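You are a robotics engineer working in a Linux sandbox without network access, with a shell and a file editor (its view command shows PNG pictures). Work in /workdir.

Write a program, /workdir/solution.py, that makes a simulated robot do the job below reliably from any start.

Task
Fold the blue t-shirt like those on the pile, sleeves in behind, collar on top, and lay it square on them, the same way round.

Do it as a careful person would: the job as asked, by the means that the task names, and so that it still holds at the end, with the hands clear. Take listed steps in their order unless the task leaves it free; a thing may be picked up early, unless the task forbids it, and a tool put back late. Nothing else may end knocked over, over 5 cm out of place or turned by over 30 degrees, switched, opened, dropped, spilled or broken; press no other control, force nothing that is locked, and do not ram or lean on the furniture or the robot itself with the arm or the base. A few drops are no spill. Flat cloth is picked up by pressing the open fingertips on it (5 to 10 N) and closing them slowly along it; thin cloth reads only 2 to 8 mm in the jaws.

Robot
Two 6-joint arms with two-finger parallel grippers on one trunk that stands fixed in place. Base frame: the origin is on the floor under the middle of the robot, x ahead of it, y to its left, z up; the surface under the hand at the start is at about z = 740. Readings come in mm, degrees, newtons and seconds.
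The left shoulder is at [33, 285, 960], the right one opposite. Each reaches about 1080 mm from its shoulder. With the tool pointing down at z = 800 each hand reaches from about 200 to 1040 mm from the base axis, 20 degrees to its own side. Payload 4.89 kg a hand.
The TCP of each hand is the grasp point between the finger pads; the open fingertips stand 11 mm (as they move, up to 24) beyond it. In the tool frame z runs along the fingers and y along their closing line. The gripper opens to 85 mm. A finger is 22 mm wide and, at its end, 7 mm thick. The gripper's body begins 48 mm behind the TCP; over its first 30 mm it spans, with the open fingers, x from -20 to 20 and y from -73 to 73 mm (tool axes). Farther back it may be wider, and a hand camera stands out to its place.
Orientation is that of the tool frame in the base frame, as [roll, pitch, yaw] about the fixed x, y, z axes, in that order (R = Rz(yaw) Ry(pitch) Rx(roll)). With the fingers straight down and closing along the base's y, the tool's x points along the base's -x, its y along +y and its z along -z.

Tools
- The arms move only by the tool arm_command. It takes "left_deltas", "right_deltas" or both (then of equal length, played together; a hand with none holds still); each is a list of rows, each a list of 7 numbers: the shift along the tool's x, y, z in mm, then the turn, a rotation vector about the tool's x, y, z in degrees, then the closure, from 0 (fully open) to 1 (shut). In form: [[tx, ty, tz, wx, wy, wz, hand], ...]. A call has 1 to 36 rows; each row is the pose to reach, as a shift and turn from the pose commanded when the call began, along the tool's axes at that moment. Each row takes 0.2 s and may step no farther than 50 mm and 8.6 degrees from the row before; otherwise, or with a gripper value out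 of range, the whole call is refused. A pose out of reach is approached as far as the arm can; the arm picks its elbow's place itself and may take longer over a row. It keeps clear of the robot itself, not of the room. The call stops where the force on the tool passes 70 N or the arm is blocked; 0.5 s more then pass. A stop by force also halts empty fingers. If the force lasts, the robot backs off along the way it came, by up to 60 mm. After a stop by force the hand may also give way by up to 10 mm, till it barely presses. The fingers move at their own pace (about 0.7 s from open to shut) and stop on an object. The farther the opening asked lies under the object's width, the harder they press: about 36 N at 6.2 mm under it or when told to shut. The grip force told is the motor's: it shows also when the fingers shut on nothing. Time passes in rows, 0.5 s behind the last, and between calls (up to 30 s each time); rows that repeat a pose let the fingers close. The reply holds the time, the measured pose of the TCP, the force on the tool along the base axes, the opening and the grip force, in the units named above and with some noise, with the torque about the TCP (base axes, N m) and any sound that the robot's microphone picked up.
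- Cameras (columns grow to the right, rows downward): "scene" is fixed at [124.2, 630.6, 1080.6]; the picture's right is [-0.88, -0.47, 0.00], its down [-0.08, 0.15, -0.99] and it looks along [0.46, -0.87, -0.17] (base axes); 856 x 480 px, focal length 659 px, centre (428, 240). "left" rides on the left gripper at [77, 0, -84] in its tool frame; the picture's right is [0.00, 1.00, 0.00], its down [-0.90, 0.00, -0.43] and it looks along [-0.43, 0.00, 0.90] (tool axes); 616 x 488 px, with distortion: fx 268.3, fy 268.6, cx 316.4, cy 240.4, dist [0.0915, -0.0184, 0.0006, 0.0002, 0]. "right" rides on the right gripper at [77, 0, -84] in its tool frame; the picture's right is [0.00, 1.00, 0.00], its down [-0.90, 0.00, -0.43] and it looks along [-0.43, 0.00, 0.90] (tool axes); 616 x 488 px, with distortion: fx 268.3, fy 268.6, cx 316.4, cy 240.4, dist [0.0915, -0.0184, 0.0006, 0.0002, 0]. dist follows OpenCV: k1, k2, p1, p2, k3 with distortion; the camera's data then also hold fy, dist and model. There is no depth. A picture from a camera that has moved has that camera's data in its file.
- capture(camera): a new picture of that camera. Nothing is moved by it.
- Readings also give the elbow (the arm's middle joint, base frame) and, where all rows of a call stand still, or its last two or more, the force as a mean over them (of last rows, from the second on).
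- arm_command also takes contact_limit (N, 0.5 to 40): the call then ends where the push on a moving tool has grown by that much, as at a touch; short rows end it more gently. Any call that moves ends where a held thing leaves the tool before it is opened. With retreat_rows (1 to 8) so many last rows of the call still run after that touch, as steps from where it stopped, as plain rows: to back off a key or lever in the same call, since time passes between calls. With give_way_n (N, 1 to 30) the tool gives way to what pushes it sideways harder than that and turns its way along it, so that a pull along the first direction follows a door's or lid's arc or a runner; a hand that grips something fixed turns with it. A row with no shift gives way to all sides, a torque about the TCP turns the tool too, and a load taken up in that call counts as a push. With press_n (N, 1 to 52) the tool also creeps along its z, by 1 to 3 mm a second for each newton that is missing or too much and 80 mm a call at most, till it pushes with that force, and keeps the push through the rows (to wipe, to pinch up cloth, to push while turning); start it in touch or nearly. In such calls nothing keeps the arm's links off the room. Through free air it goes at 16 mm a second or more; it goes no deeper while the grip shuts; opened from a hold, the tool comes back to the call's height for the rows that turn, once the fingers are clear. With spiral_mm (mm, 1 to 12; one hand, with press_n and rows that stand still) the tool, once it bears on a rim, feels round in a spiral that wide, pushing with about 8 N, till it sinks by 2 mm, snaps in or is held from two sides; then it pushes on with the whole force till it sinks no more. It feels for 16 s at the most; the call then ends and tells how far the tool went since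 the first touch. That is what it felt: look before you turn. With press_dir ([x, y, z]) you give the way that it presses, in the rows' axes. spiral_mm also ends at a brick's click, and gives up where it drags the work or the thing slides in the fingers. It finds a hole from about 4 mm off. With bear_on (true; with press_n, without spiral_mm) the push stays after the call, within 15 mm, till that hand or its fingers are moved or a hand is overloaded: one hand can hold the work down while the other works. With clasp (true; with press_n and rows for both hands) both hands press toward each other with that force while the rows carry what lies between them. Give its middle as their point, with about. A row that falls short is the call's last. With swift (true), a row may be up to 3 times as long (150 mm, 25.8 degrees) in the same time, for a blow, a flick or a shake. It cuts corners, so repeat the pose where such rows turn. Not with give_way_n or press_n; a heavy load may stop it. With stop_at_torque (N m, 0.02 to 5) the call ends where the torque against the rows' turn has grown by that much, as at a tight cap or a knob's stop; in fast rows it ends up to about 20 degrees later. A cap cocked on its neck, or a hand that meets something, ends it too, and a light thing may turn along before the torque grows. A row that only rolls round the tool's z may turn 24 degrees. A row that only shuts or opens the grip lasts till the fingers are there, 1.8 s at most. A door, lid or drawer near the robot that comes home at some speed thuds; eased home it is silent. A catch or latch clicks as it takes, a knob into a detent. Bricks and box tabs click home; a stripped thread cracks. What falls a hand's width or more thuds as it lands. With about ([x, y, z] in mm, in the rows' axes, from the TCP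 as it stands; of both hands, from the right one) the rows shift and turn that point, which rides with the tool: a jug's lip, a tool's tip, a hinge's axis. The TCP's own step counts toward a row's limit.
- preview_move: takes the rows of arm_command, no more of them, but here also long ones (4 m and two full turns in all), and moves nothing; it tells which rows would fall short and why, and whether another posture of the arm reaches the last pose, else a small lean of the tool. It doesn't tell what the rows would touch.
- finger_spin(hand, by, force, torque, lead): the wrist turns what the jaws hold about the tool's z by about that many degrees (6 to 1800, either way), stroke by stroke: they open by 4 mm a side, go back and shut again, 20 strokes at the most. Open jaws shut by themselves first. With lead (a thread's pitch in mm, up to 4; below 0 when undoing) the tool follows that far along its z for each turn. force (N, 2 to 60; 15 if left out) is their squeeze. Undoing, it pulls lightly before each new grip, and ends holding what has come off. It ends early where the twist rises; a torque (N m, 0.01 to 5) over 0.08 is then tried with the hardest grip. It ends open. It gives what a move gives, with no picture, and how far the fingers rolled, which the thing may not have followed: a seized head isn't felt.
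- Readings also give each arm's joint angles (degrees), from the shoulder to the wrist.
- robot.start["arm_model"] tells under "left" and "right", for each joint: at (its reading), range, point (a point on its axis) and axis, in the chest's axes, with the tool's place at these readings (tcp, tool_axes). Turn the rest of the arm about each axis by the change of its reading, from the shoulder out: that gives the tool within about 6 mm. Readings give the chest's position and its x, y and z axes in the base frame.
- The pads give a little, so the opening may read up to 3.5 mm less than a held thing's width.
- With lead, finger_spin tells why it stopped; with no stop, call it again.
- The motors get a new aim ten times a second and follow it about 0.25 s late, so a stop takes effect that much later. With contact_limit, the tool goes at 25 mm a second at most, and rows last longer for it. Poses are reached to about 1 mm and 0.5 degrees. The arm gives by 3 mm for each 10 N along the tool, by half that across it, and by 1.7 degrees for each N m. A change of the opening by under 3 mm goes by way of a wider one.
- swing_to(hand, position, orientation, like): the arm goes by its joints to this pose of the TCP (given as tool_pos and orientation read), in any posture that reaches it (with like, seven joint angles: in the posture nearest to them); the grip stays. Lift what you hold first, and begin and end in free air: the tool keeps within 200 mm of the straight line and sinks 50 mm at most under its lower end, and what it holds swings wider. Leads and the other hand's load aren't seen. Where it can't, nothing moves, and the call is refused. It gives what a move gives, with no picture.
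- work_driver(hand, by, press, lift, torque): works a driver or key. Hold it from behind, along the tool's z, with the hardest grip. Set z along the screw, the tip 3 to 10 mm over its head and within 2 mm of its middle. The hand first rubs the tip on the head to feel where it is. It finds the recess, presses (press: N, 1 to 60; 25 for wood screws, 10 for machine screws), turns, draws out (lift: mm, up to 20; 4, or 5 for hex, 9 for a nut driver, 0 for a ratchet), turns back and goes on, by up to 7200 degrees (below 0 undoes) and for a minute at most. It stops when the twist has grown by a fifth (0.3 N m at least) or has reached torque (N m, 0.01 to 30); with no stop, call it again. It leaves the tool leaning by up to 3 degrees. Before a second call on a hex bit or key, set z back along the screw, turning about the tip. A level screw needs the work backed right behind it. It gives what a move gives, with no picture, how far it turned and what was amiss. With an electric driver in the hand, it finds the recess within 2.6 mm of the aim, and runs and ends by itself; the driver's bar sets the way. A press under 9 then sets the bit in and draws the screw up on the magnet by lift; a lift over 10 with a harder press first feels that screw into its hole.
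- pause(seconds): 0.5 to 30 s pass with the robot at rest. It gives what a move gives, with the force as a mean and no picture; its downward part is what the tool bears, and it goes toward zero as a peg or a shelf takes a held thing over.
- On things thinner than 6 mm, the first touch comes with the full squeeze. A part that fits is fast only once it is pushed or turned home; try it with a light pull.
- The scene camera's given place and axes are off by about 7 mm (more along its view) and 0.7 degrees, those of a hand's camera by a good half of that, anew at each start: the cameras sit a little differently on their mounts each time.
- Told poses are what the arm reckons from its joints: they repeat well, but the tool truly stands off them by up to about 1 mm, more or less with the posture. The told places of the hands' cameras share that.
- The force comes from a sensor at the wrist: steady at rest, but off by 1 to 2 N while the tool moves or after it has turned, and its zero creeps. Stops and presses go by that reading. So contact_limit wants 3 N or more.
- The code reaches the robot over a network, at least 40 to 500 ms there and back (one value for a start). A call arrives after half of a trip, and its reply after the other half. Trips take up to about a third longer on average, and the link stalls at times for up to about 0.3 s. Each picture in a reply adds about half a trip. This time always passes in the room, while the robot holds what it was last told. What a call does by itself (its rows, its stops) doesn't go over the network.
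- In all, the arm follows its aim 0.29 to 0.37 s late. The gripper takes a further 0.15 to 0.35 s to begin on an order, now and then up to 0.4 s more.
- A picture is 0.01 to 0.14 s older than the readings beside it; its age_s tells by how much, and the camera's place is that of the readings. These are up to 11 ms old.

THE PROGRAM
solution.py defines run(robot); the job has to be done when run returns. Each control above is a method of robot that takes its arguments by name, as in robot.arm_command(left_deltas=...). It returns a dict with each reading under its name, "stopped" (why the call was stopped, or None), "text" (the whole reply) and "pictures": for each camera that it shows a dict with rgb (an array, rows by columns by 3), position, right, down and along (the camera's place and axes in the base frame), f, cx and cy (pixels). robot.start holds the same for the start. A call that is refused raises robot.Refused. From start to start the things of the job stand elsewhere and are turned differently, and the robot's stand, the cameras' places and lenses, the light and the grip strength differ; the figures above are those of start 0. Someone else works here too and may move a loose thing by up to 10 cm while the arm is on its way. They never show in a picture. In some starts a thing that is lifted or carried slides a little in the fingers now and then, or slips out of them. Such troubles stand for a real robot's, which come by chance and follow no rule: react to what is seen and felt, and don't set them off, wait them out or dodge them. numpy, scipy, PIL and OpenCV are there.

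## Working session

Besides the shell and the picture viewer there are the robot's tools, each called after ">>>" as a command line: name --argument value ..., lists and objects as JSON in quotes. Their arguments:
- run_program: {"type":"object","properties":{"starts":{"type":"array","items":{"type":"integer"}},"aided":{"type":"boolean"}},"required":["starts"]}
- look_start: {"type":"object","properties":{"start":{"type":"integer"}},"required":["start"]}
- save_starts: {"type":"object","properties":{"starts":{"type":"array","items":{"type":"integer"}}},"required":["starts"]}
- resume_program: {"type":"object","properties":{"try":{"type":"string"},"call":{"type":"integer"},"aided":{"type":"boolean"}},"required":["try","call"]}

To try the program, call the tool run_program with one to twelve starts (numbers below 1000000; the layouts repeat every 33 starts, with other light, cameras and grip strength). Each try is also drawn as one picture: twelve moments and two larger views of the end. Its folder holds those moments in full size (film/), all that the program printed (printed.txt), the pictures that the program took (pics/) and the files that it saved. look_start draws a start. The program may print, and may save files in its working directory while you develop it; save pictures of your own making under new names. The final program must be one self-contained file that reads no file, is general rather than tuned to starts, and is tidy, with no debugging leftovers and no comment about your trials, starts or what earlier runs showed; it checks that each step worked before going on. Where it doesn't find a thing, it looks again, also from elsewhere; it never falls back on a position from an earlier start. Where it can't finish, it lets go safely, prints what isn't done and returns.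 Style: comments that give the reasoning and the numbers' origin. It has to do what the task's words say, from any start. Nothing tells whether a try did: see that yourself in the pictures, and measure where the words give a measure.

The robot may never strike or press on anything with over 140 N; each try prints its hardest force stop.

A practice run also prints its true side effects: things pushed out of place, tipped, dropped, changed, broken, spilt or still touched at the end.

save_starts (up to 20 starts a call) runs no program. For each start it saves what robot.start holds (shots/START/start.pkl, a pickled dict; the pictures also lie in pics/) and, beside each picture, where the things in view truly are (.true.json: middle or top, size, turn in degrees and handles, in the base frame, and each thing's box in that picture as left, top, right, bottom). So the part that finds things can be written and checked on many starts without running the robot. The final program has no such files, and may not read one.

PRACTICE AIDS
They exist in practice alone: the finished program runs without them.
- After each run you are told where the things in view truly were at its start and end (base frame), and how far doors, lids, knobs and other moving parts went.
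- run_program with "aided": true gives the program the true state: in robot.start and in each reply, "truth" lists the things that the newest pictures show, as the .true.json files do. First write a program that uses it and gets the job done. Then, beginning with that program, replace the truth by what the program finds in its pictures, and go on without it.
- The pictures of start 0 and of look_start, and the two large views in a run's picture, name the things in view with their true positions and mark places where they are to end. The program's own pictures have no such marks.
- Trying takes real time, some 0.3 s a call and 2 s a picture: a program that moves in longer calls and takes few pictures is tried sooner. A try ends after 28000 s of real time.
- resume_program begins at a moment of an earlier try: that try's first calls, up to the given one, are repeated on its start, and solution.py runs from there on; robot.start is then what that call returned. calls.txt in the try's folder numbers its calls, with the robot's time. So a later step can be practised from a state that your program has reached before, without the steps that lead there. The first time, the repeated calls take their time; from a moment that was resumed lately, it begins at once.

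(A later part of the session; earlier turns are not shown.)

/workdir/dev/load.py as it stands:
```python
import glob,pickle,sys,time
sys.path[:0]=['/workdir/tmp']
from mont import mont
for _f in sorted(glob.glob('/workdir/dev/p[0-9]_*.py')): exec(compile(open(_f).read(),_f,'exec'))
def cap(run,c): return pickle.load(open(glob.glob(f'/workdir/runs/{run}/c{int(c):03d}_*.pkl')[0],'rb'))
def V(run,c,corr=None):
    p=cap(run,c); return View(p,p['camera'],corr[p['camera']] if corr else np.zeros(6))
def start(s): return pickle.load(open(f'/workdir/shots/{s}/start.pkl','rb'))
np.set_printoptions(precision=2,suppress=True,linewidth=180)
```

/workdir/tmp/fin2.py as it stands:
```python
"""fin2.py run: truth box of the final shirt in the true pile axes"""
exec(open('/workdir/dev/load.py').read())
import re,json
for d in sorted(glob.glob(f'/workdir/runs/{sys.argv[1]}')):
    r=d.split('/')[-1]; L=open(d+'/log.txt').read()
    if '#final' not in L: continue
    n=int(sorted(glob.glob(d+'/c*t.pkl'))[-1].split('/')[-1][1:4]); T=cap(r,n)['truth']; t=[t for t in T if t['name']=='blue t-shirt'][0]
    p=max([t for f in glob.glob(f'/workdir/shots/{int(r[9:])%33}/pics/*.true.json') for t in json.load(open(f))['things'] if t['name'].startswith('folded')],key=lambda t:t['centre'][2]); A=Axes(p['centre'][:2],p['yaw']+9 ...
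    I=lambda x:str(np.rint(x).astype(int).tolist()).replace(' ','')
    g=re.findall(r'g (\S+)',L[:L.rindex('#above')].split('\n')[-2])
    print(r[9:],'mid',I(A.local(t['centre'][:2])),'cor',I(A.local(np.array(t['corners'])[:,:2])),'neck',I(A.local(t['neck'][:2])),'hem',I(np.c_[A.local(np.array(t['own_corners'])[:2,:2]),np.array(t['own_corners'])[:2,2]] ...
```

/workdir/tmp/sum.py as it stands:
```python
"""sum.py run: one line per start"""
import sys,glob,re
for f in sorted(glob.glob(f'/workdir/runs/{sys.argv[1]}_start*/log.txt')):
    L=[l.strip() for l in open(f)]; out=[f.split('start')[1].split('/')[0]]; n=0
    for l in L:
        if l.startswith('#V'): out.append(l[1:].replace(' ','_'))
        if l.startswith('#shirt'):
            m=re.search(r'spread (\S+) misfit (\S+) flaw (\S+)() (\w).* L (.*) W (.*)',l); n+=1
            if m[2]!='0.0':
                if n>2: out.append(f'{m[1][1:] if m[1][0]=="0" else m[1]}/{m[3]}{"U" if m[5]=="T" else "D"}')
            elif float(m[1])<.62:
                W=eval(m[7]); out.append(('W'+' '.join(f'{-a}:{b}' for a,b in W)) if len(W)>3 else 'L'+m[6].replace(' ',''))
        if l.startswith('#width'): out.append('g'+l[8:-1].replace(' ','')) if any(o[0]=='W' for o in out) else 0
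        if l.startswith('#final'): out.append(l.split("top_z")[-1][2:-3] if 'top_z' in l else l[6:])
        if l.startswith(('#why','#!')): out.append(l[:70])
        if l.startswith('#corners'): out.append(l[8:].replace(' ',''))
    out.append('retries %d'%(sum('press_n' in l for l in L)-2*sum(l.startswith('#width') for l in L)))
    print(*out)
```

>>> run_program --starts '[530,535,538,543,550,559,528,529,531,537,541,542]' --aided true

```text
start 530: the program ran to its end; ended at 394 s after 127 calls; force stops 0; side effects: none; picture: runs/037_start530/film.png
truly, at the start (base frame, mm): blue t-shirt middle [785.0, -289.0, 766.0], its own corners (two of the hem, then the upper outer ends) [[801.0, -279.0, 741.0], [735.0, -269.0, 741.0], [693.0, -264.0, 745.0], [884.0, -284.0, 741.0]], the middle of its top edge [696.0, -217.0, 741.0], 24% lying open; folded blue t-shirt middle [607.0, -45.0, 792.0], turned -50.0 degrees; folded blue t-shirt middle [616.0, -51.0, 771.0], turned -49.0 degrees; folded blue t-shirt middle [618.0, -44.0, 750.0], turned -52.0 degrees
truly, at the end (base frame, mm): blue t-shirt middle [871.0, -284.0, 748.0], its own corners (two of the hem, then the upper outer ends) [[668.0, -252.0, 751.0], [772.0, -108.0, 757.0], [1090.0, -189.0, 762.0], [756.0, -471.0, 747.0]], the middle of its top edge [1001.0, -405.0, 742.0], 79% lying open; folded blue t-shirt middle [607.0, -45.0, 792.0], turned -50.0 degrees; folded blue t-shirt middle [616.0, -51.0, 771.0], turned -49.0 degrees; folded blue t-shirt middle [618.0, -44.0, 750.0], turned -52.0 degrees
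Setback: the shirt will not lie flat within reach.

start 535: the program ran to its end; ended at 509 s after 224 calls; force stops 0; side effects: none; picture: runs/037_start535/film.png
truly, at the start (base frame, mm): blue t-shirt middle [666.0, -31.0, 766.0], its own corners (two of the hem, then the upper outer ends) [[682.0, -20.0, 741.0], [616.0, -13.0, 741.0], [574.0, -9.0, 745.0], [765.0, -22.0, 741.0]], the middle of its top edge [574.0, 38.0, 741.0], 24% lying open; folded blue t-shirt middle [508.0, 252.0, 792.0], turned -38.0 degrees; folded blue t-shirt middle [513.0, 255.0, 771.0], turned -37.0 degrees; folded blue t-shirt middle [513.0, 263.0, 750.0], turned -40.0 degrees
truly, at the end (base frame, mm): blue t-shirt middle [495.0, 237.0, 816.0], its own corners (two of the hem, then the upper outer ends) [[495.0, 321.0, 808.0], [559.0, 261.0, 807.0], [491.0, 312.0, 813.0], [533.0, 237.0, 828.0]], the middle of its top edge [575.0, 344.0, 804.0], 29% lying open; folded blue t-shirt middle [508.0, 252.0, 792.0], turned -38.0 degrees; folded blue t-shirt middle [513.0, 255.0, 771.0], turned -37.0 degrees; folded blue t-shirt middle [513.0, 263.0, 750.0], turned -40.0 degrees

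start 538: the program ran to its end; ended at 251 s after 72 calls; force stops 0; side effects: gift pile was pushed out of place; picture: runs/037_start538/film.png
truly, at the start (base frame, mm): blue t-shirt middle [780.0, -110.0, 766.0], its own corners (two of the hem, then the upper outer ends) [[798.0, -106.0, 741.0], [739.0, -76.0, 741.0], [701.0, -58.0, 745.0], [875.0, -136.0, 741.0]], the middle of its top edge [717.0, -14.0, 741.0], 23% lying open; folded blue t-shirt middle [575.0, 135.0, 792.0], turned -61.0 degrees; folded blue t-shirt middle [583.0, 128.0, 771.0], turned -60.0 degrees; folded blue t-shirt middle [583.0, 137.0, 750.0], turned -63.0 degrees
truly, at the end (base frame, mm): blue t-shirt middle [754.0, 397.0, 748.0], its own corners (two of the hem, then the upper outer ends) [[851.0, 378.0, 742.0], [843.0, 631.0, 742.0], [958.0, 308.0, 753.0], [512.0, 328.0, 752.0]], the middle of its top edge [700.0, 252.0, 742.0], 60% lying open; folded blue t-shirt middle [525.0, 186.0, 792.0], turned -61.0 degrees; folded blue t-shirt middle [588.0, 133.0, 771.0], turned -56.0 degrees; folded blue t-shirt middle [583.0, 134.0, 750.0], turned -61.0 degrees
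Setback: the cloth is out of reach.

start 543: the program ran to its end; ended at 363 s after 139 calls; force stops 0; side effects: none; picture: runs/037_start543/film.png
truly, at the start (base frame, mm): blue t-shirt middle [742.0, 133.0, 766.0], its own corners (two of the hem, then the upper outer ends) [[761.0, 130.0, 741.0], [717.0, 179.0, 741.0], [688.0, 210.0, 745.0], [821.0, 73.0, 741.0]], the middle of its top edge [719.0, 245.0, 741.0], 24% lying open; folded blue t-shirt middle [752.0, 432.0, 792.0], turned -103.0 degrees; folded blue t-shirt middle [754.0, 419.0, 771.0], turned -102.0 degrees; folded blue t-shirt middle [760.0, 425.0, 750.0], turned -105.0 degrees
truly, at the end (base frame, mm): blue t-shirt middle [843.0, 20.0, 745.0], its own corners (two of the hem, then the upper outer ends) [[1011.0, 228.0, 746.0], [724.0, 251.0, 742.0], [591.0, -71.0, 745.0], [1067.0, -102.0, 756.0]], the middle of its top edge [824.0, -118.0, 742.0], 91% lying open; folded blue t-shirt middle [752.0, 432.0, 792.0], turned -103.0 degrees; folded blue t-shirt middle [754.0, 419.0, 771.0], turned -102.0 degrees; folded blue t-shirt middle [760.0, 425.0, 750.0], turned -105.0 degrees
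Setback: the shirt will not lie flat within reach.

start 550: the program ran to its end; ended at 201 s after 87 calls; force stops 0; side effects: none; picture: runs/037_start550/film.png
truly, at the start (base frame, mm): blue t-shirt middle [629.0, 281.0, 766.0], its own corners (two of the hem, then the upper outer ends) [[647.0, 285.0, 741.0], [590.0, 318.0, 741.0], [553.0, 339.0, 745.0], [722.0, 249.0, 741.0]], the middle of its top edge [572.0, 381.0, 741.0], 24% lying open; folded blue t-shirt middle [479.0, 528.0, 792.0], turned -56.0 degrees; folded blue t-shirt middle [491.0, 519.0, 771.0], turned -54.0 degrees; folded blue t-shirt middle [491.0, 528.0, 750.0], turned -57.0 degrees
truly, at the end (base frame, mm): blue t-shirt middle [795.0, 198.0, 747.0], its own corners (two of the hem, then the upper outer ends) [[862.0, 381.0, 768.0], [1010.0, 298.0, 750.0], [894.0, -9.0, 753.0], [731.0, 112.0, 750.0]], the middle of its top edge [653.0, 61.0, 742.0], 69% lying open; folded blue t-shirt middle [479.0, 528.0, 792.0], turned -56.0 degrees; folded blue t-shirt middle [491.0, 519.0, 771.0], turned -54.0 degrees; folded blue t-shirt middle [491.0, 528.0, 750.0], turned -57.0 degrees
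Setback: a side did not fold in straight.

start 559: the program ran to its end; ended at 363 s after 141 calls; force stops 0; side effects: none; picture: runs/037_start559/film.png
truly, at the start (base frame, mm): blue t-shirt middle [756.0, -18.0, 766.0], its own corners (two of the hem, then the upper outer ends) [[774.0, -25.0, 741.0], [741.0, 33.0, 741.0], [719.0, 69.0, 745.0], [820.0, -93.0, 741.0]], the middle of its top edge [758.0, 97.0, 741.0], 24% lying open; folded blue t-shirt middle [851.0, 276.0, 792.0], turned -97.0 degrees; folded blue t-shirt middle [854.0, 264.0, 771.0], turned -96.0 degrees; folded blue t-shirt middle [860.0, 267.0, 750.0], turned -99.0 degrees
truly, at the end (base frame, mm): blue t-shirt middle [841.0, 279.0, 818.0], its own corners (two of the hem, then the upper outer ends) [[924.0, 302.0, 810.0], [921.0, 243.0, 810.0], [881.0, 305.0, 814.0], [869.0, 230.0, 829.0]], the middle of its top edge [963.0, 269.0, 804.0], 27% lying open; folded blue t-shirt middle [851.0, 276.0, 792.0], turned -97.0 degrees; folded blue t-shirt middle [854.0, 264.0, 771.0], turned -96.0 degrees; folded blue t-shirt middle [860.0, 267.0, 750.0], turned -99.0 degrees

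start 528: the program ran to its end; ended at 300 s after 130 calls; force stops 0; side effects: none; picture: runs/037_start528/film.png
truly, at the start (base frame, mm): blue t-shirt middle [524.0, -29.0, 766.0], its own corners (two of the hem, then the upper outer ends) [[538.0, -41.0, 741.0], [527.0, 25.0, 741.0], [520.0, 66.0, 745.0], [559.0, -121.0, 741.0]], the middle of its top edge [565.0, 79.0, 741.0], 24% lying open; folded blue t-shirt middle [499.0, 308.0, 792.0], turned -93.0 degrees; folded blue t-shirt middle [503.0, 299.0, 771.0], turned -92.0 degrees; folded blue t-shirt middle [508.0, 303.0, 750.0], turned -95.0 degrees; touch-up case middle [785.0, -445.0, 755.0], turned -90.0 degrees
truly, at the end (base frame, mm): blue t-shirt middle [484.0, 307.0, 817.0], its own corners (two of the hem, then the upper outer ends) [[567.0, 336.0, 811.0], [553.0, 265.0, 805.0], [524.0, 325.0, 810.0], [519.0, 271.0, 826.0]], the middle of its top edge [609.0, 295.0, 804.0], 29% lying open; folded blue t-shirt middle [499.0, 308.0, 792.0], turned -93.0 degrees; folded blue t-shirt middle [503.0, 299.0, 771.0], turned -92.0 degrees; folded blue t-shirt middle [508.0, 303.0, 750.0], turned -95.0 degrees; touch-up case middle [785.0, -445.0, 755.0], turned -90.0 degrees

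start 529: the program ran to its end; ended at 327 s after 159 calls; force stops 0; side effects: none; picture: runs/037_start529/film.png
truly, at the start (base frame, mm): blue t-shirt middle [464.0, -84.0, 766.0], its own corners (two of the hem, then the upper outer ends) [[480.0, -95.0, 741.0], [461.0, -31.0, 741.0], [447.0, 9.0, 745.0], [511.0, -171.0, 741.0]], the middle of its top edge [490.0, 27.0, 741.0], 24% lying open; folded blue t-shirt middle [423.0, 244.0, 792.0], turned -101.0 degrees; touch-up case middle [685.0, -495.0, 755.0], turned -90.0 degrees; folded blue t-shirt middle [425.0, 229.0, 771.0], turned -100.0 degrees; folded blue t-shirt middle [431.0, 236.0, 750.0], turned -103.0 degrees; cream jar middle [685.0, -652.0, 758.0], turned -90.0 degrees; shoe brush middle [575.0, -645.0, 757.0], turned 2.0 degrees; wax crayon middle [657.0, -727.0, 766.0], turned -90.0 degrees; wax crayon middle [705.0, -727.0, 766.0], turned -90.0 degrees; wax crayon middle [609.0, -727.0, 766.0], turned -90.0 degrees
truly, at the end (base frame, mm): blue t-shirt middle [402.0, 245.0, 816.0], its own corners (two of the hem, then the upper outer ends) [[487.0, 263.0, 807.0], [463.0, 201.0, 809.0], [458.0, 267.0, 813.0], [421.0, 202.0, 824.0]], the middle of its top edge [528.0, 217.0, 804.0], 29% lying open; folded blue t-shirt middle [423.0, 244.0, 792.0], turned -101.0 degrees; touch-up case middle [685.0, -495.0, 755.0], turned -90.0 degrees; folded blue t-shirt middle [425.0, 229.0, 771.0], turned -100.0 degrees; folded blue t-shirt middle [431.0, 236.0, 750.0], turned -103.0 degrees; cream jar middle [685.0, -652.0, 758.0], turned -90.0 degrees; shoe brush middle [575.0, -645.0, 757.0], turned 2.0 degrees; wax crayon middle [705.0, -727.0, 766.0], turned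 -90.0 degrees

start 531: the program ran to its end; ended at 295 s after 130 calls; force stops 0; side effects: none; picture: runs/037_start531/film.png
truly, at the start (base frame, mm): blue t-shirt middle [517.0, 12.0, 766.0], its own corners (two of the hem, then the upper outer ends) [[534.0, 3.0, 741.0], [508.0, 65.0, 741.0], [491.0, 103.0, 745.0], [573.0, -69.0, 741.0]], the middle of its top edge [531.0, 126.0, 741.0], 24% lying open; folded blue t-shirt middle [591.0, 350.0, 792.0], turned -94.0 degrees; folded blue t-shirt middle [594.0, 340.0, 771.0], turned -93.0 degrees; folded blue t-shirt middle [600.0, 344.0, 750.0], turned -96.0 degrees; touch-up case middle [785.0, -395.0, 755.0], turned -90.0 degrees; shoe brush middle [675.0, -545.0, 757.0], turned 2.0 degrees
truly, at the end (base frame, mm): blue t-shirt middle [571.0, 350.0, 817.0], its own corners (two of the hem, then the upper outer ends) [[662.0, 361.0, 810.0], [644.0, 286.0, 807.0], [618.0, 399.0, 819.0], [612.0, 317.0, 822.0]], the middle of its top edge [683.0, 337.0, 806.0], 26% lying open; folded blue t-shirt middle [591.0, 350.0, 792.0], turned -94.0 degrees; folded blue t-shirt middle [594.0, 340.0, 771.0], turned -93.0 degrees; folded blue t-shirt middle [600.0, 344.0, 750.0], turned -96.0 degrees; touch-up case middle [785.0, -395.0, 755.0], turned -90.0 degrees; shoe brush middle [675.0, -545.0, 757.0], turned 2.0 degrees

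start 537: the program ran to its end; ended at 332 s after 157 calls; force stops 0; side effects: none; picture: runs/037_start537/film.png
truly, at the start (base frame, mm): blue t-shirt middle [660.0, -90.0, 766.0], its own corners (two of the hem, then the upper outer ends) [[677.0, -97.0, 741.0], [646.0, -39.0, 741.0], [625.0, -2.0, 745.0], [723.0, -166.0, 741.0]], the middle of its top edge [663.0, 25.0, 741.0], 24% lying open; folded blue t-shirt middle [668.0, 249.0, 792.0], turned -95.0 degrees; folded blue t-shirt middle [671.0, 239.0, 771.0], turned -94.0 degrees; folded blue t-shirt middle [677.0, 242.0, 750.0], turned -97.0 degrees; touch-up case middle [885.0, -495.0, 755.0], turned -90.0 degrees; shoe brush middle [775.0, -645.0, 757.0], turned 2.0 degrees
truly, at the end (base frame, mm): blue t-shirt middle [649.0, 252.0, 817.0], its own corners (two of the hem, then the upper outer ends) [[720.0, 289.0, 813.0], [693.0, 201.0, 809.0], [716.0, 267.0, 816.0], [691.0, 216.0, 822.0]], the middle of its top edge [775.0, 241.0, 804.0], 29% lying open; folded blue t-shirt middle [668.0, 249.0, 792.0], turned -95.0 degrees; folded blue t-shirt middle [671.0, 239.0, 771.0], turned -94.0 degrees; folded blue t-shirt middle [677.0, 242.0, 750.0], turned -97.0 degrees; touch-up case middle [885.0, -495.0, 755.0], turned -90.0 degrees; shoe brush middle [775.0, -645.0, 757.0], turned 2.0 degrees

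start 541: the program ran to its end; ended at 343 s after 147 calls; force stops 0; side effects: none; picture: runs/037_start541/film.png
truly, at the start (base frame, mm): blue t-shirt middle [385.0, -196.0, 766.0], its own corners (two of the hem, then the upper outer ends) [[402.0, -204.0, 741.0], [376.0, -143.0, 741.0], [359.0, -105.0, 745.0], [441.0, -277.0, 741.0]], the middle of its top edge [399.0, -82.0, 741.0], 24% lying open; folded blue t-shirt middle [393.0, 146.0, 792.0], turned -89.0 degrees; folded blue t-shirt middle [399.0, 141.0, 771.0], turned -88.0 degrees; folded blue t-shirt middle [403.0, 145.0, 750.0], turned -90.0 degrees; touch-up case middle [635.0, -595.0, 755.0], turned -90.0 degrees
truly, at the end (base frame, mm): blue t-shirt middle [376.0, 143.0, 816.0], its own corners (two of the hem, then the upper outer ends) [[449.0, 178.0, 810.0], [408.0, 66.0, 804.0], [404.0, 159.0, 810.0], [429.0, 124.0, 808.0]], the middle of its top edge [510.0, 142.0, 803.0], 30% lying open; folded blue t-shirt middle [393.0, 146.0, 792.0], turned -89.0 degrees; folded blue t-shirt middle [399.0, 141.0, 771.0], turned -88.0 degrees; folded blue t-shirt middle [403.0, 145.0, 750.0], turned -90.0 degrees; touch-up case middle [635.0, -595.0, 755.0], turned -90.0 degrees

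start 542: the program ran to its end; ended at 440 s after 176 calls; force stops 0; side effects: none; picture: runs/037_start542/film.png
truly, at the start (base frame, mm): blue t-shirt middle [394.0, -306.0, 766.0], its own corners (two of the hem, then the upper outer ends) [[411.0, -313.0, 741.0], [379.0, -255.0, 741.0], [359.0, -218.0, 745.0], [457.0, -382.0, 741.0]], the middle of its top edge [397.0, -191.0, 741.0], 24% lying open; folded blue t-shirt middle [411.0, 0.0, 792.0], turned -97.0 degrees; folded blue t-shirt middle [413.0, -13.0, 771.0], turned -96.0 degrees; folded blue t-shirt middle [419.0, -9.0, 750.0], turned -99.0 degrees; touch-up case middle [635.0, -745.0, 755.0], turned -90.0 degrees
truly, at the end (base frame, mm): blue t-shirt middle [572.0, -279.0, 753.0], its own corners (two of the hem, then the upper outer ends) [[470.0, -275.0, 766.0], [540.0, -372.0, 755.0], [515.0, -268.0, 752.0], [585.0, -328.0, 751.0]], the middle of its top edge [481.0, -351.0, 742.0], 29% lying open; folded blue t-shirt middle [411.0, 0.0, 792.0], turned -98.0 degrees; folded blue t-shirt middle [413.0, -13.0, 771.0], turned -96.0 degrees; folded blue t-shirt middle [419.0, -9.0, 750.0], turned -99.0 degrees; touch-up case middle [635.0, -745.0, 755.0], turned -90.0 degrees
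Setback: the hem was folded up past the collar.
```

```bash
cd /workdir/tmp; python3 sum.py 037 2>&1 | cut -c1-260; python3 fin2.py '037*'; python3 stk.py 037
```

```text
528 V_1 1.008/10D W90:88 92:91 90:92 86:84 82:77 g0.0,0.0 W89:88 90:91 90:92 90:86 85:77 g3.6,3.3 L[218,221,220] g7.5,8.1 #! faults []  838 [[34,-68],[-37,-58],[21,-26],[-33,-24]][-5,-112] retries 0
529 V_1 .895/57D .976/25D 1.001/9D W88:95 89:95 88:94 85:94 77:90 g0.0,0.0 W88:94 89:94 88:95 86:96 81:92 g6.5,7.5 L[218,219,218] g7.5,8.8 #! faults []  837 [[32,-61],[-34,-49],[30,-32],[-41,-8]][-6,-110] retries 0
530 V_1 .918/34D .930/60U .868/74D .864/41D .868/59U .793/87D #! the shirt will not lie flat within reach retries 0
531 V_1 .987/20D W87:90 89:91 89:89 86:89 76:87 g0.0,0.0 W85:91 87:91 89:89 88:88 76:87 g4.9,2.9 L[214,216,213] g7.9,7.9 #! faults []  838 [[17,-71],[-59,-58],[52,-25],[-30,-24]][-5,-94] retries 0
535 V_1 .761/77D .871/37U .951/31D .953/28D 1.000/12D W88:90 88:86 89:86 94:81 90:71 g0.0,0.0 W86:93 87:87 90:82 95:76 87:73 g2.9,3.1 L[220,222,223] g9.1,8.3 #! faults []  842 [[55,-48],[-33,-40],[52,-38],[-27,-5]][5,-115] retries 0
537 V_1 .969/14D .993/14D W94:90 92:92 88:90 83:81 75:83 g0.0,0.0 W91:93 90:93 89:88 81:74 75:83 g2.3,3.1 L[222,225,225] g8.2,8.6 #! faults []  840 [[46,-50],[-44,-30],[24,-48],[-29,-27]][3,-109] retries 0
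538 V_1 .612/145D .611/206D #why 9 over pinch [('left', 'spin', 3)] gap -0 [[530, 340, 830, 178, 6 #why 10 down pinch [('left', 'spin', 1)] gap -18 [[530, 340, 747, 178, #why 11 None low [] gap 3 [[530, 318, 840, 178, 34, -49], [534, 331, 8 #! the cloth is out
541 V_1 .896/28D .986/14D W92:89 90:91 86:94 82:95 71:91 g0.0,0.0 W94:88 91:94 86:98 83:98 77:93 g6.0,2.0 L[217,224,222] g7.7,8.8 #! faults []  843 [[32,-59],[-79,-14],[14,-13],[-21,-37]][-6,-119] retries 0
542 V_1 .903/47D .969/35D .971/21D .955/24D 1.004/14D W86:90 89:97 88:96 81:91 72:78 g0.0,0.0 W87:90 90:98 90:98 83:92 81:83 g2.9,2.9 L[226,227,219] #! the hem was folded up past the collar retries 0
543 V_1 .950/45D .927/42U .878/80D .858/60D .944/25D .944/47U #! the shirt will not lie flat within reach retries 0
550 V_1 .985/26D .993/17D #! a side did not fold in straight retries 0
559 V_1 .962/23D 1.008/11D W89:79 89:82 87:84 84:85 77:80 g3.2,4.9 L[216,216,215] g8.1,8.1 #! faults ['cloth sticks out by over 15 mm']  841 [[36,-72],[-23,-76],[34,-29],[-42,-26]][8,-115] retries 0
528 mid [-2,15] cor [[-85,111],[-94,-104],[88,-99],[78,107]] neck [-7,-111] hem [[32,-66,811],[-40,-56,805]] 838 7.5 7.2 [4,2] ang -1.2 [184,227] h 91 1908 [-2,29]
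529 mid [-3,21] cor [[-80,114],[-102,-92],[70,-104],[89,110]] neck [-6,-108] hem [[31,-59,807],[-35,-47,809]] 837 7.1 7.5 [-1,5] ang -3.4 [186,227] h 91 1905 [0,29]
531 mid [-1,20] cor [[-76,114],[-87,-89],[97,-74],[84,108]] neck [-7,-93] hem [[16,-70,810],[-60,-57,807]] 838 7.6 7.6 [-2,11] ang -0.9 [184,212] h 94 1737 [-3,38]
535 mid [1,20] cor [[81,118],[-85,105],[-87,-107],[91,-100]] neck [4,-114] hem [[53,-46,808],[-35,-38,807]] 842 8.8 7.5 [2,7] ang 0.8 [186,235] h 94 1789 [3,26]
537 mid [1,19] cor [[-75,114],[-95,-96],[93,-87],[88,106]] neck [1,-107] hem [[44,-48,813],[-46,-29,809]] 840 7.0 7.4 [5,5] ang -2.0 [191,231] h 91 1926 [3,28]
541 mid [-3,17] cor [[81,108],[-93,112],[-90,-102],[87,-106]] neck [-6,-117] hem [[31,-57,810],[-80,-14,804]] 843 7.1 7.7 [-1,5] ang 1.3 [187,233] h 94 1914 [-6,21]
559 mid [2,10] cor [[-89,100],[-69,-115],[92,-98],[79,104]] neck [7,-112] hem [[35,-69,810],[-24,-73,810]] 841 6.8 6.8 [4,2] ang 1.9 [174,212] h 94 1055 [32,25]
528  1 pk [[21,23],[-22,31]] t39 | hang [[38,4,168],[-20,12,160],[7,-11,204]] | end [[39,44],[-32,55]] t36 g 7.5 7.2
529  1 pk [[18,16],[-45,37]] t42 | hang [[28,22,168],[-28,15,156],[-1,-14,202]] | end [[38,49],[-27,61]] t35 g 7.1 7.5
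531  1 pk [[28,10],[-18,13]] t47 | hang [[21,3,164],[-22,22,162],[7,-8,196]] | end [[23,22],[-53,36]] t36 g 7.6 7.6
535  1 pk [[32,42],[-6,41]] t44 | hang [[43,9,152],[-31,7,158],[-4,-26,204]] | end [[50,67],[-37,76]] t40 g 8.8 7.5
537  1 pk [[17,36],[-46,50]] t38 | hang [[40,15,162],[-28,12,140],[10,-16,204]] | end [[44,58],[-45,79]] t38 g 7.0 7.4
541  1 pk [[21,27],[-40,39]] t58 | hang [[24,7,166],[-65,31,150],[-8,-31,208]] | end [[39,59],[-71,105]] t41 g 7.1 7.7
559  1 pk [[11,13],[-19,9]] t36 | hang [[34,-5,170],[-25,-17,165],[-7,-30,187]] | end [[29,42],[-30,39]] t39 g 6.8 6.8
```

```bash
cd /workdir/tmp; rm -f a.png b.png; python3 seq.py b.png 280 7 f,s 037_start528 037_start529 037_start531 037_start535 037_start537 037_start541 037_start559; python3 seq.py a.png 260 7 1,2,3,4,5,6,7 037_start530 037_start538 037_start543 037_start550 037_start542;  grep '^#' ../runs/037_start538/log.txt | grep -v '#wr' | cut -c1-250
```

```text
#V 1
#pile [573, 134] 29.4 [183, 222] 58
#spot [797, -209] 250.0 cpu 32.1
#shirt 23 [634, -81] 200.2 spread 0.228 misfit 38.3 flaw 301 False L [72, 175, 200] W [[-46, 156], [-39, 160], [22, 155]]
#hold open_out 15.3 ways l0,r0 [('down', [[680, -20, 740, 56, 0, 0], [906, -141, 740, 76, 0, 0]]), ('laid', [[1017, 57, 755, 5, 37, -9], [1064, -206, 754, 25, 33, 15]])]
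#width [4.3, 2.7]
#taut 210 274 False
#shirt 37 [1095, 29] 30.2 spread 0.772 misfit 21.0 flaw 69 False L [422, 413, 420] W [[-102, 98], [-192, 134], [-163, 165], [-151, 145], [-155, 128]]
#hold lay_by_side 66.7 ways r36,l6 [('down', [[686, -103, 747, 81, -6, -40], [826, 54, 743, 66, 6, 15]]), ('laid', [[1065, 139, 756, -60, 39, -19], [1046, -184, 754, -75, 35, 9]])]
#width [2.7, 2.0]
#taut 206 224 True
#lay B
#shirt 52 [849, 133] 103.6 spread 0.612 misfit 27.2 flaw 145 False L [308, 306, 303] W [[-161, 88], [-227, 115], [-190, 205], [-150, 112]]
#hold open_out 64.6 ways r0,l36 [('down', [[1081, 87, 749, 151, 42, -23], [681, -75, 740, -98, 0, 0]]), ('laid', [[856, 631, 748, 172, 0, 0], [534, 331, 750, -77, -3, 12]])]
#width [2.3, 4.3]
#taut 397 449 False
#shirt 70 [742, 221] 271.0 spread 0.611 misfit 23.2 flaw 206 False L [239, 300, 363] W [[-106, 172], [-231, 215], [-94, 157], [-15, 154], [57, 143]]
#hold lay_by_side 4215.9 ways r72,l-48 [('down', [[530, 340, 747, 178, 40, -1], [528, 310, 742, 163, -8, 2]]), ('laid', [[1065, 139, 756, 14, 41, -14], [1046, -184, 753, -1, 24, 12]])]
#why 9 over pinch [('left', 'spin', 3)] gap -0 [[530, 340, 830, 178, 60, -2], [528, 310, 830, 163, -23, 7]]
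#why 10 down pinch [('left', 'spin', 1)] gap -18 [[530, 340, 747, 178, 40, -1], [528, 310, 742, 163, -8, 2]]
#why 11 None low [] gap 3 [[530, 318, 840, 178, 34, -49], [534, 331, 840, 163, -35, 48]]
#! the cloth is out of reach
```

View /workdir/tmp/b.png

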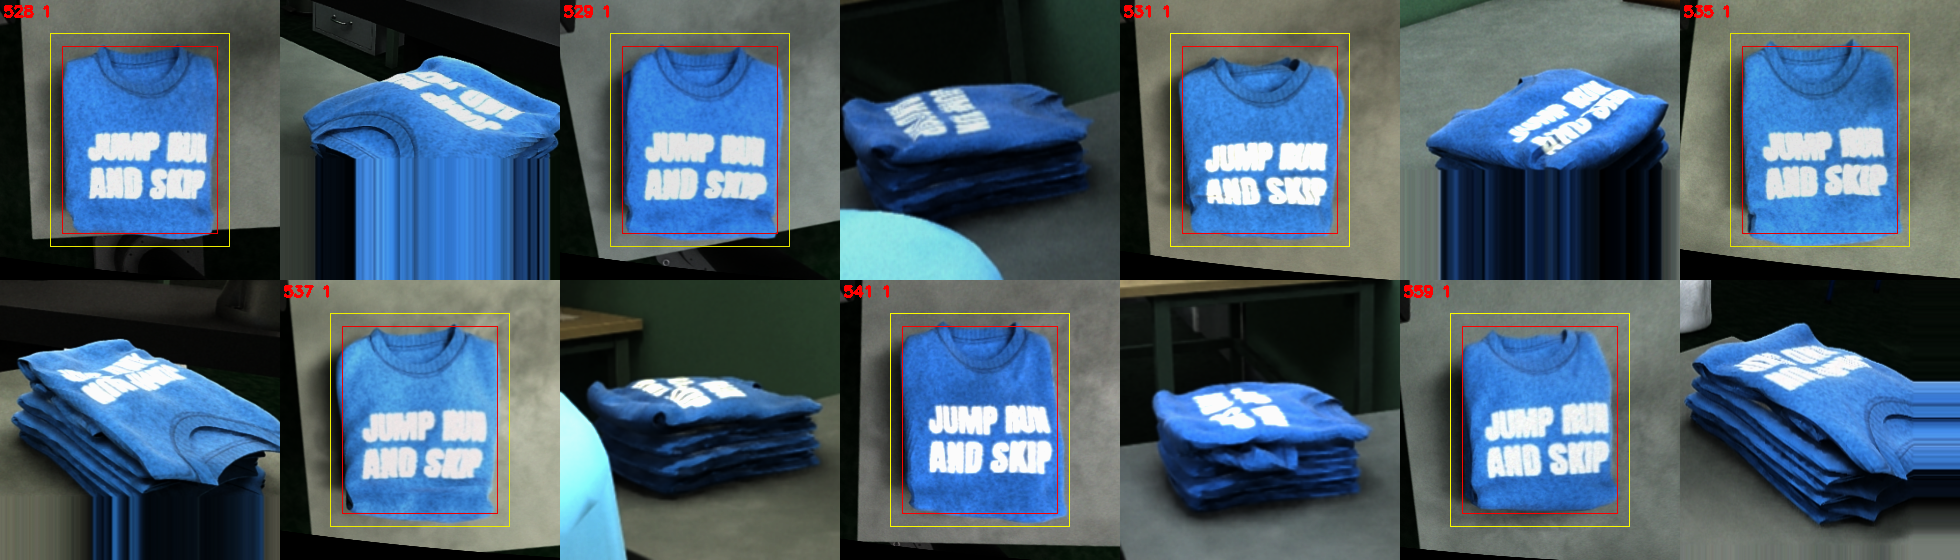

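View /workdir/tmp/a.png

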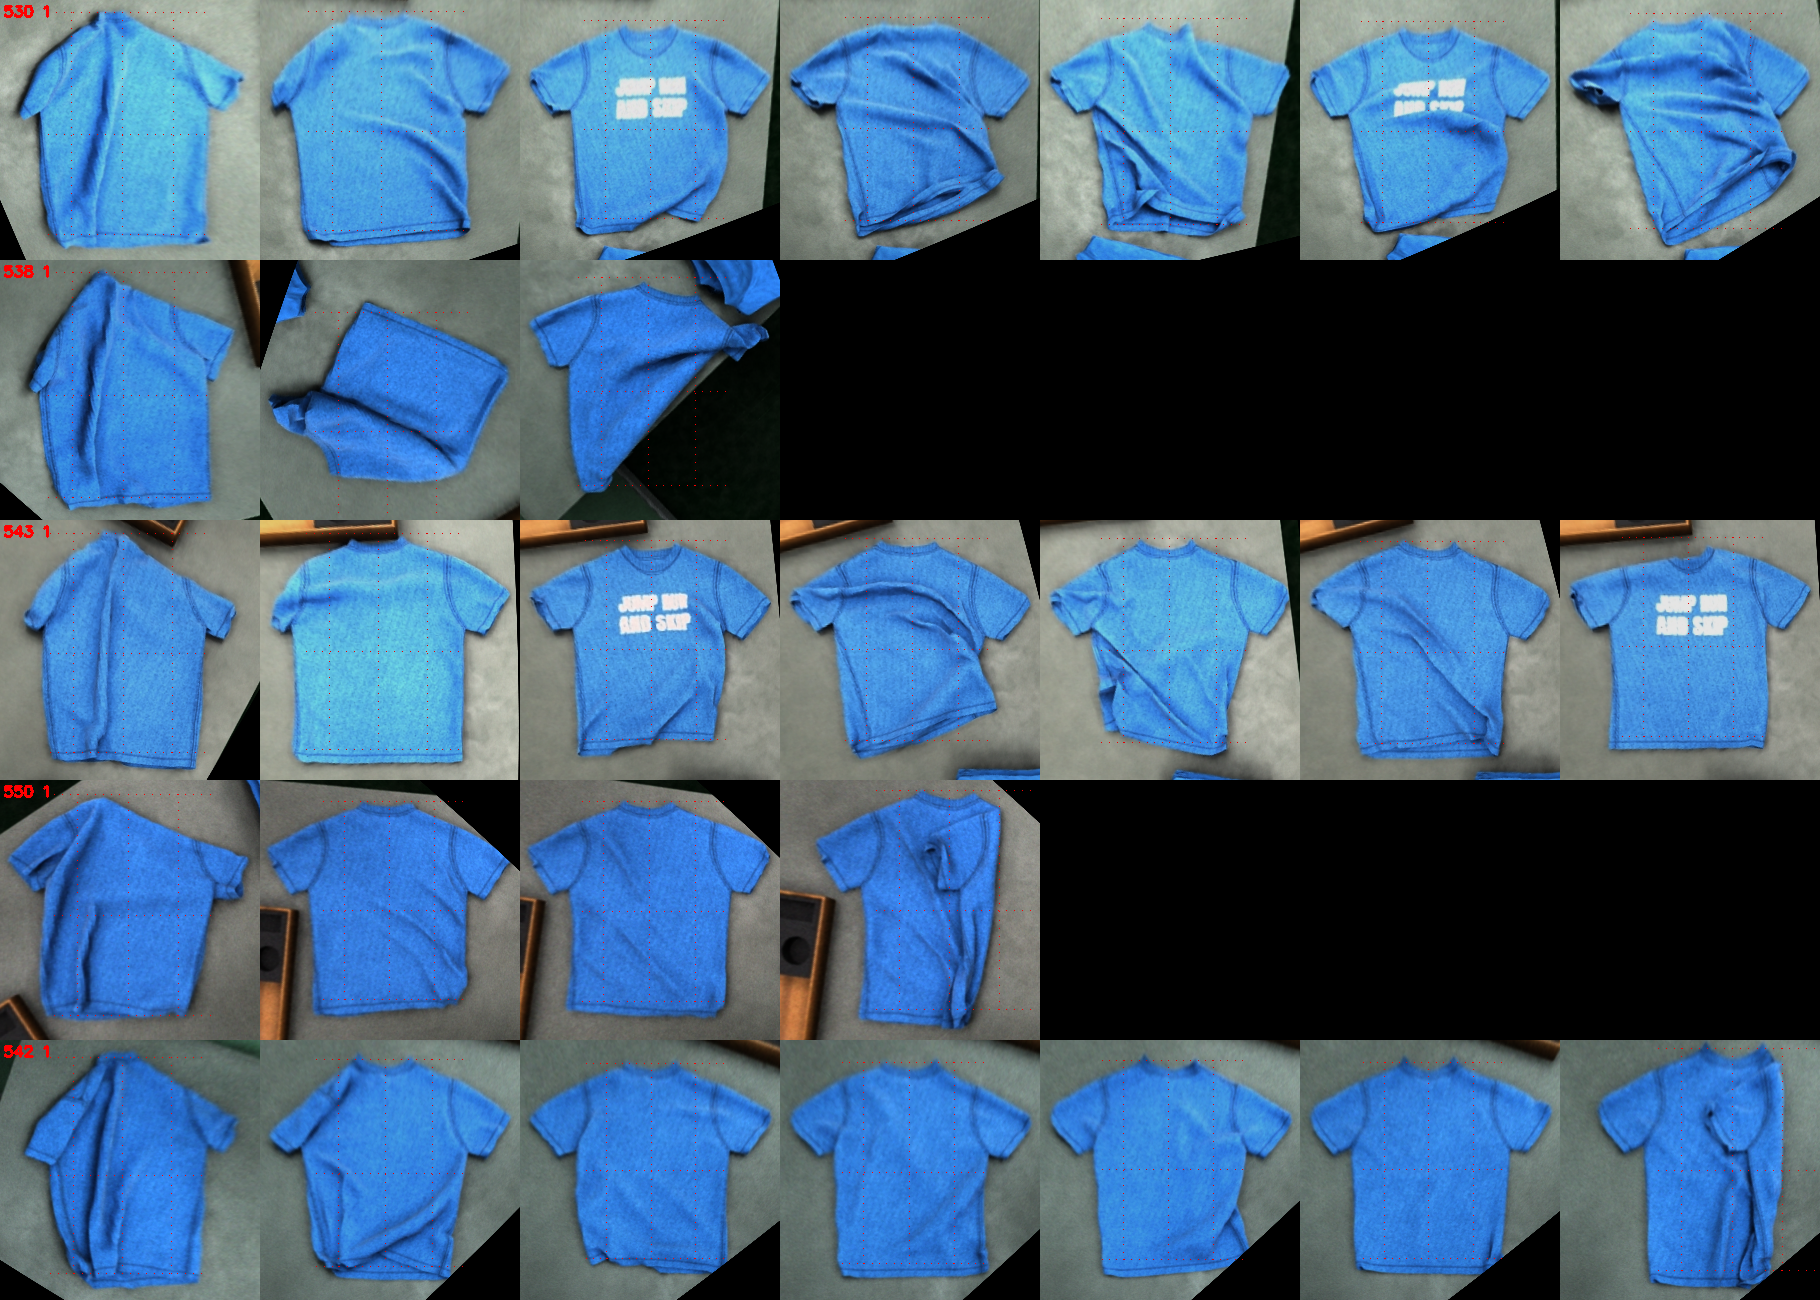

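View /workdir/runs/037_start538/film.png

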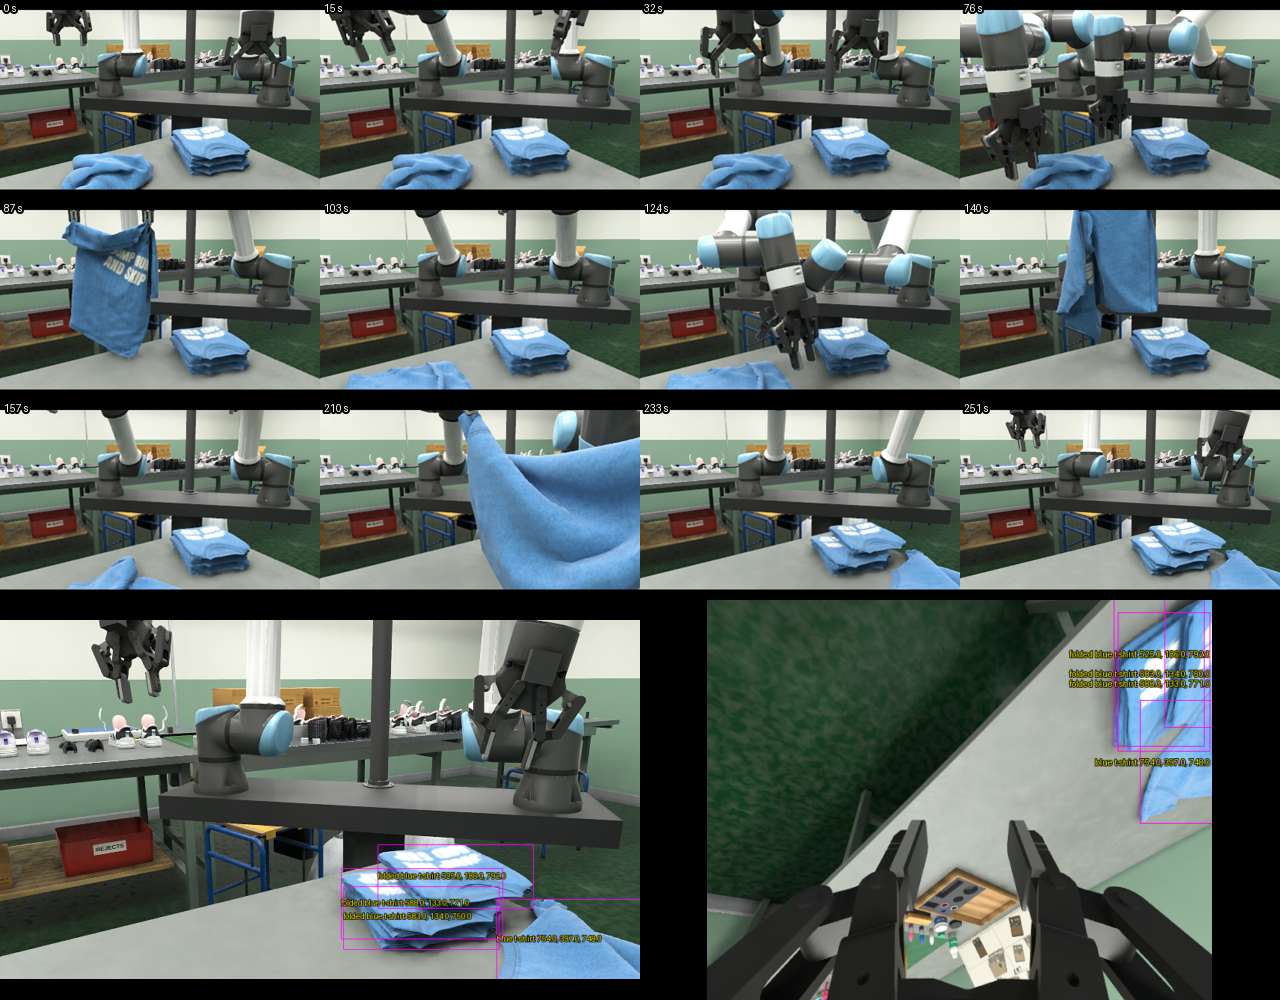

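```bash
cd /workdir/tmp; cat > tr.py <<'E'
import sys,glob,re
for pat in sys.argv[1:]:
  for f in sorted(glob.glob(f'/workdir/runs/{pat}*/log.txt')):
    out=[];cur=None
    for l in open(f):
        w=l.split()
        if l.startswith('#spot'): out.append('@%d'%float(w[3]))
        if l.startswith('#hold'): cur={'open_out':'O','spread':'s','lay_by_side':'L'}.get(w[1]); cost=float(w[2])
        if l.startswith('#lay'): cur=w[1]
        if l.startswith('#taut'): t=w[2]+'!'*(w[3]=='False')
        if l.startswith('#wr'): wr=float(w[1])
        if l.startswith('#shirt') and cur:
            if cur!='O' or len(out)>1: out.append('%s%s(%s)%s/%s/%.0f'%(cur,'u'*(w[11]=='True'),t,w[6].lstrip('0'),w[10],wr))
            cur=None
        if l.startswith('#!'): out.append('|')
    n=int(f.split('start')[1].split('/')[0]); print(n,'L%d'%(n%33),*out)
E
python3 tr.py 034 035 036 037; grep '^#' ../runs/037_start550/log.txt | tail -6 | cut -c1-250;  grep '^#' ../runs/037_start542/log.txt | tail -5 | cut -c1-250; rm -f a.png; python3 seq.py a.png 280 6 -4,-3,-2,-1 037_start542 037_start541 037_start531
```

```text
432 L3 @180 B(343!)1.015/17/9 |
436 L7 @350 B(327).965/27/16 A(340!).923/58/20 B(343!).886/72/35 A(344!).917/50/20 B(342!).888/57/30 A(342!).984/20/14 |
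441 L12 @260 B(261).850/71/18 Au(343!).965/34/61 B(343!).882/59/34 A(344!).924/40/20 B(342!).968/30/20 Au(343!).914/47/58 B(343!).885/74/31 |
445 L16 @180 B(250).890/73/12 A(342!).994/14/9 |
446 L17 @280 B(307).881/42/27 A(342!).996/14/13 B(343!)1.025/11/10 | O(281!).225/269/31 O(278).220/274/58 O(263).282/248/39 O(306!).401/174/39 O(385!).729/98/26 B(343!).990/13/9 |
448 L19 @170 B(272).921/66/14 A(344!)1.004/16/13 B(344!).998/61/9 A(301).786/81/34 B(345!)1.027/21/12 |
449 L20 | |
451 L22 @97 B(273).742/92/40 A(342).951/35/17 B(344!).970/21/14 A(343!).979/16/12 |
453 L24 @280 B(344!).969/30/14 A(343!).995/13/11 |
454 L25 @270 B(259).850/62/21 A(343!).991/17/10 |
455 L26 @180 | O(343!).247/258/52 O(285!).459/195/54 O(428!).704/144/30 B(342!).967/35/11 A(343!)1.031/15/8 |
459 L30 @250 B(342!)1.008/21/11 |
421 L25 @270 B(238).796/89/24 A(343!).998/14/12 |
422 L26 @180 B(342!)1.001/19/12 |
436 L7 @340 B(343!).952/27/12 |
441 L12 @260 B(339).995/18/9 |
448 L19 @280 B(343!)1.017/16/10 |
449 L20 @180 B(319).982/29/10 |
451 L22 @90 B(293).765/74/30 A(320).847/62/31 B(345!)1.010/15/9 |
453 L24 @280 B(343!).972/30/14 |
459 L30 @250 B(343!)1.003/18/12 |
475 L13 @250 B(339)1.005/30/8 |
478 L16 @180 B(332).880/49/30 |
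479 L17 @280 B(334).886/50/33 A(342!).941/44/18 |
499 L4 @270 B(329)1.004/28/10 s(344!)1.014/23/9 A(343!).977/32/12 s(344!)1.018/13/10 |
500 L5 @250 B(343!)1.005/15/12 |
501 L6 @260 B(343!)1.014/18/9 |
502 L7 @350 B(335).986/15/17 s(343!).989/24/14 s(344!).997/19/19 A(332!)1.016/14/10 |
503 L8 @270 B(342!)1.005/14/10 |
504 L9 @260 B(344!).983/23/12 s(344!)1.003/25/9 Au(343!).972/27/51 B(344!).935/63/19 s(343!).937/27/23 s(343!).991/17/16 |
508 L13 @250 B(343!)1.003/14/9 |
509 L14 @250 B(319).883/42/34 s(343!).947/48/16 s(320).927/32/20 Au(344!).993/20/71 B(343!).999/12/14 |
512 L17 @280 B(343!).697/178/38 A(344!)1.007/10/10 |
519 L24 @280 B(343!)1.002/12/12 |
520 L25 @280 B(255).875/71/22 A(343!)1.004/11/9 |
525 L30 @270 B(343!).934/43/13 s(342).901/42/28 s(344!).990/17/12 |
528 L0 @260 B(343!)1.008/10/8 |
529 L1 @290 B(259).895/57/13 A(343!).976/25/14 s(344!)1.001/9/13 |
530 L2 @320 B(273).918/34/25 Au(343!).930/60/44 B(343!).868/74/40 s(327).864/41/38 Au(332).868/59/50 B(343!).793/87/40 |
531 L3 @280 B(344!).987/20/12 |
535 L7 @230 B(244).761/77/26 Au(339).871/37/43 B(343!).951/31/12 s(344!).953/28/17 s(342!)1.000/12/10 |
537 L9 @260 B(343!).969/14/12 s(344!).993/14/10 |
538 L10 @250 B(224).612/145/29 O(449!).611/206/62 |
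541 L13 @290 B(304).896/28/21 s(343!).986/14/12 |
542 L14 @290 B(278).903/47/23 A(344!).969/35/13 s(344!).971/21/13 B(343!).955/24/14 s(344!)1.004/14/12 |
543 L15 @260 B(276).950/45/12 Au(343!).927/42/54 B(344!).878/80/27 s(343!).858/60/29 s(344!).944/25/20 Au(343!).944/47/50 |
550 L22 @230 B(343!).985/26/11 s(343!).993/17/11 |
559 L31 @280 B(343!).962/23/13 s(343!)1.008/11/9 |
#wr 11.4
#shirt 67 [642, 49] 233.1 spread 0.993 misfit 3.9 flaw 17 False L [435, 434, 433] W [[-183, 174], [-242, 237], [-166, 196], [-157, 153], [-155, 161]]
#hold fold_side 3.9 ways r0,l0 [('down', [[788, 456, 740, 53, 0, 0], [521, 282, 742, 53, -5, -6]]), ('laid', [[846, 402, 752, 86, 0, 0], [727, 133, 752, 86, 0, 0]])]
#width [6.5, 2.4]
#shirt 85 [641, 49] 233.0 spread 0.711 misfit 0.0 flaw 117 False L [389, 440, 433] W [[-95, 179], [-90, 236], [-84, 196], [-75, 153], [-55, 161]]
#! a side did not fold in straight
#shirt 161 [495, -357] 229.8 spread 0.507 misfit 0.0 flaw 90 False L [435, 438, 433] W [[-87, 90], [-90, 98], [-90, 98], [-83, 92], [-81, 83]]
#hold fold_hem 5.9 ways r0,l0 [('down', [[720, 3, 745, -40, 0, -13], [811, -69, 745, 140, -13, -2]]), ('laid', [[490, -269, 765, -44, -8, -26], [576, -346, 762, 136, -9, 8]])]
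#width [2.9, 2.9]
#shirt 174 [489, -365] 228.0 spread 0.283 misfit 0.0 flaw 234 False L [226, 227, 219] W [[-99, 90], [-92, 100], [-84, 113]]
#! the hem was folded up past the collar
```

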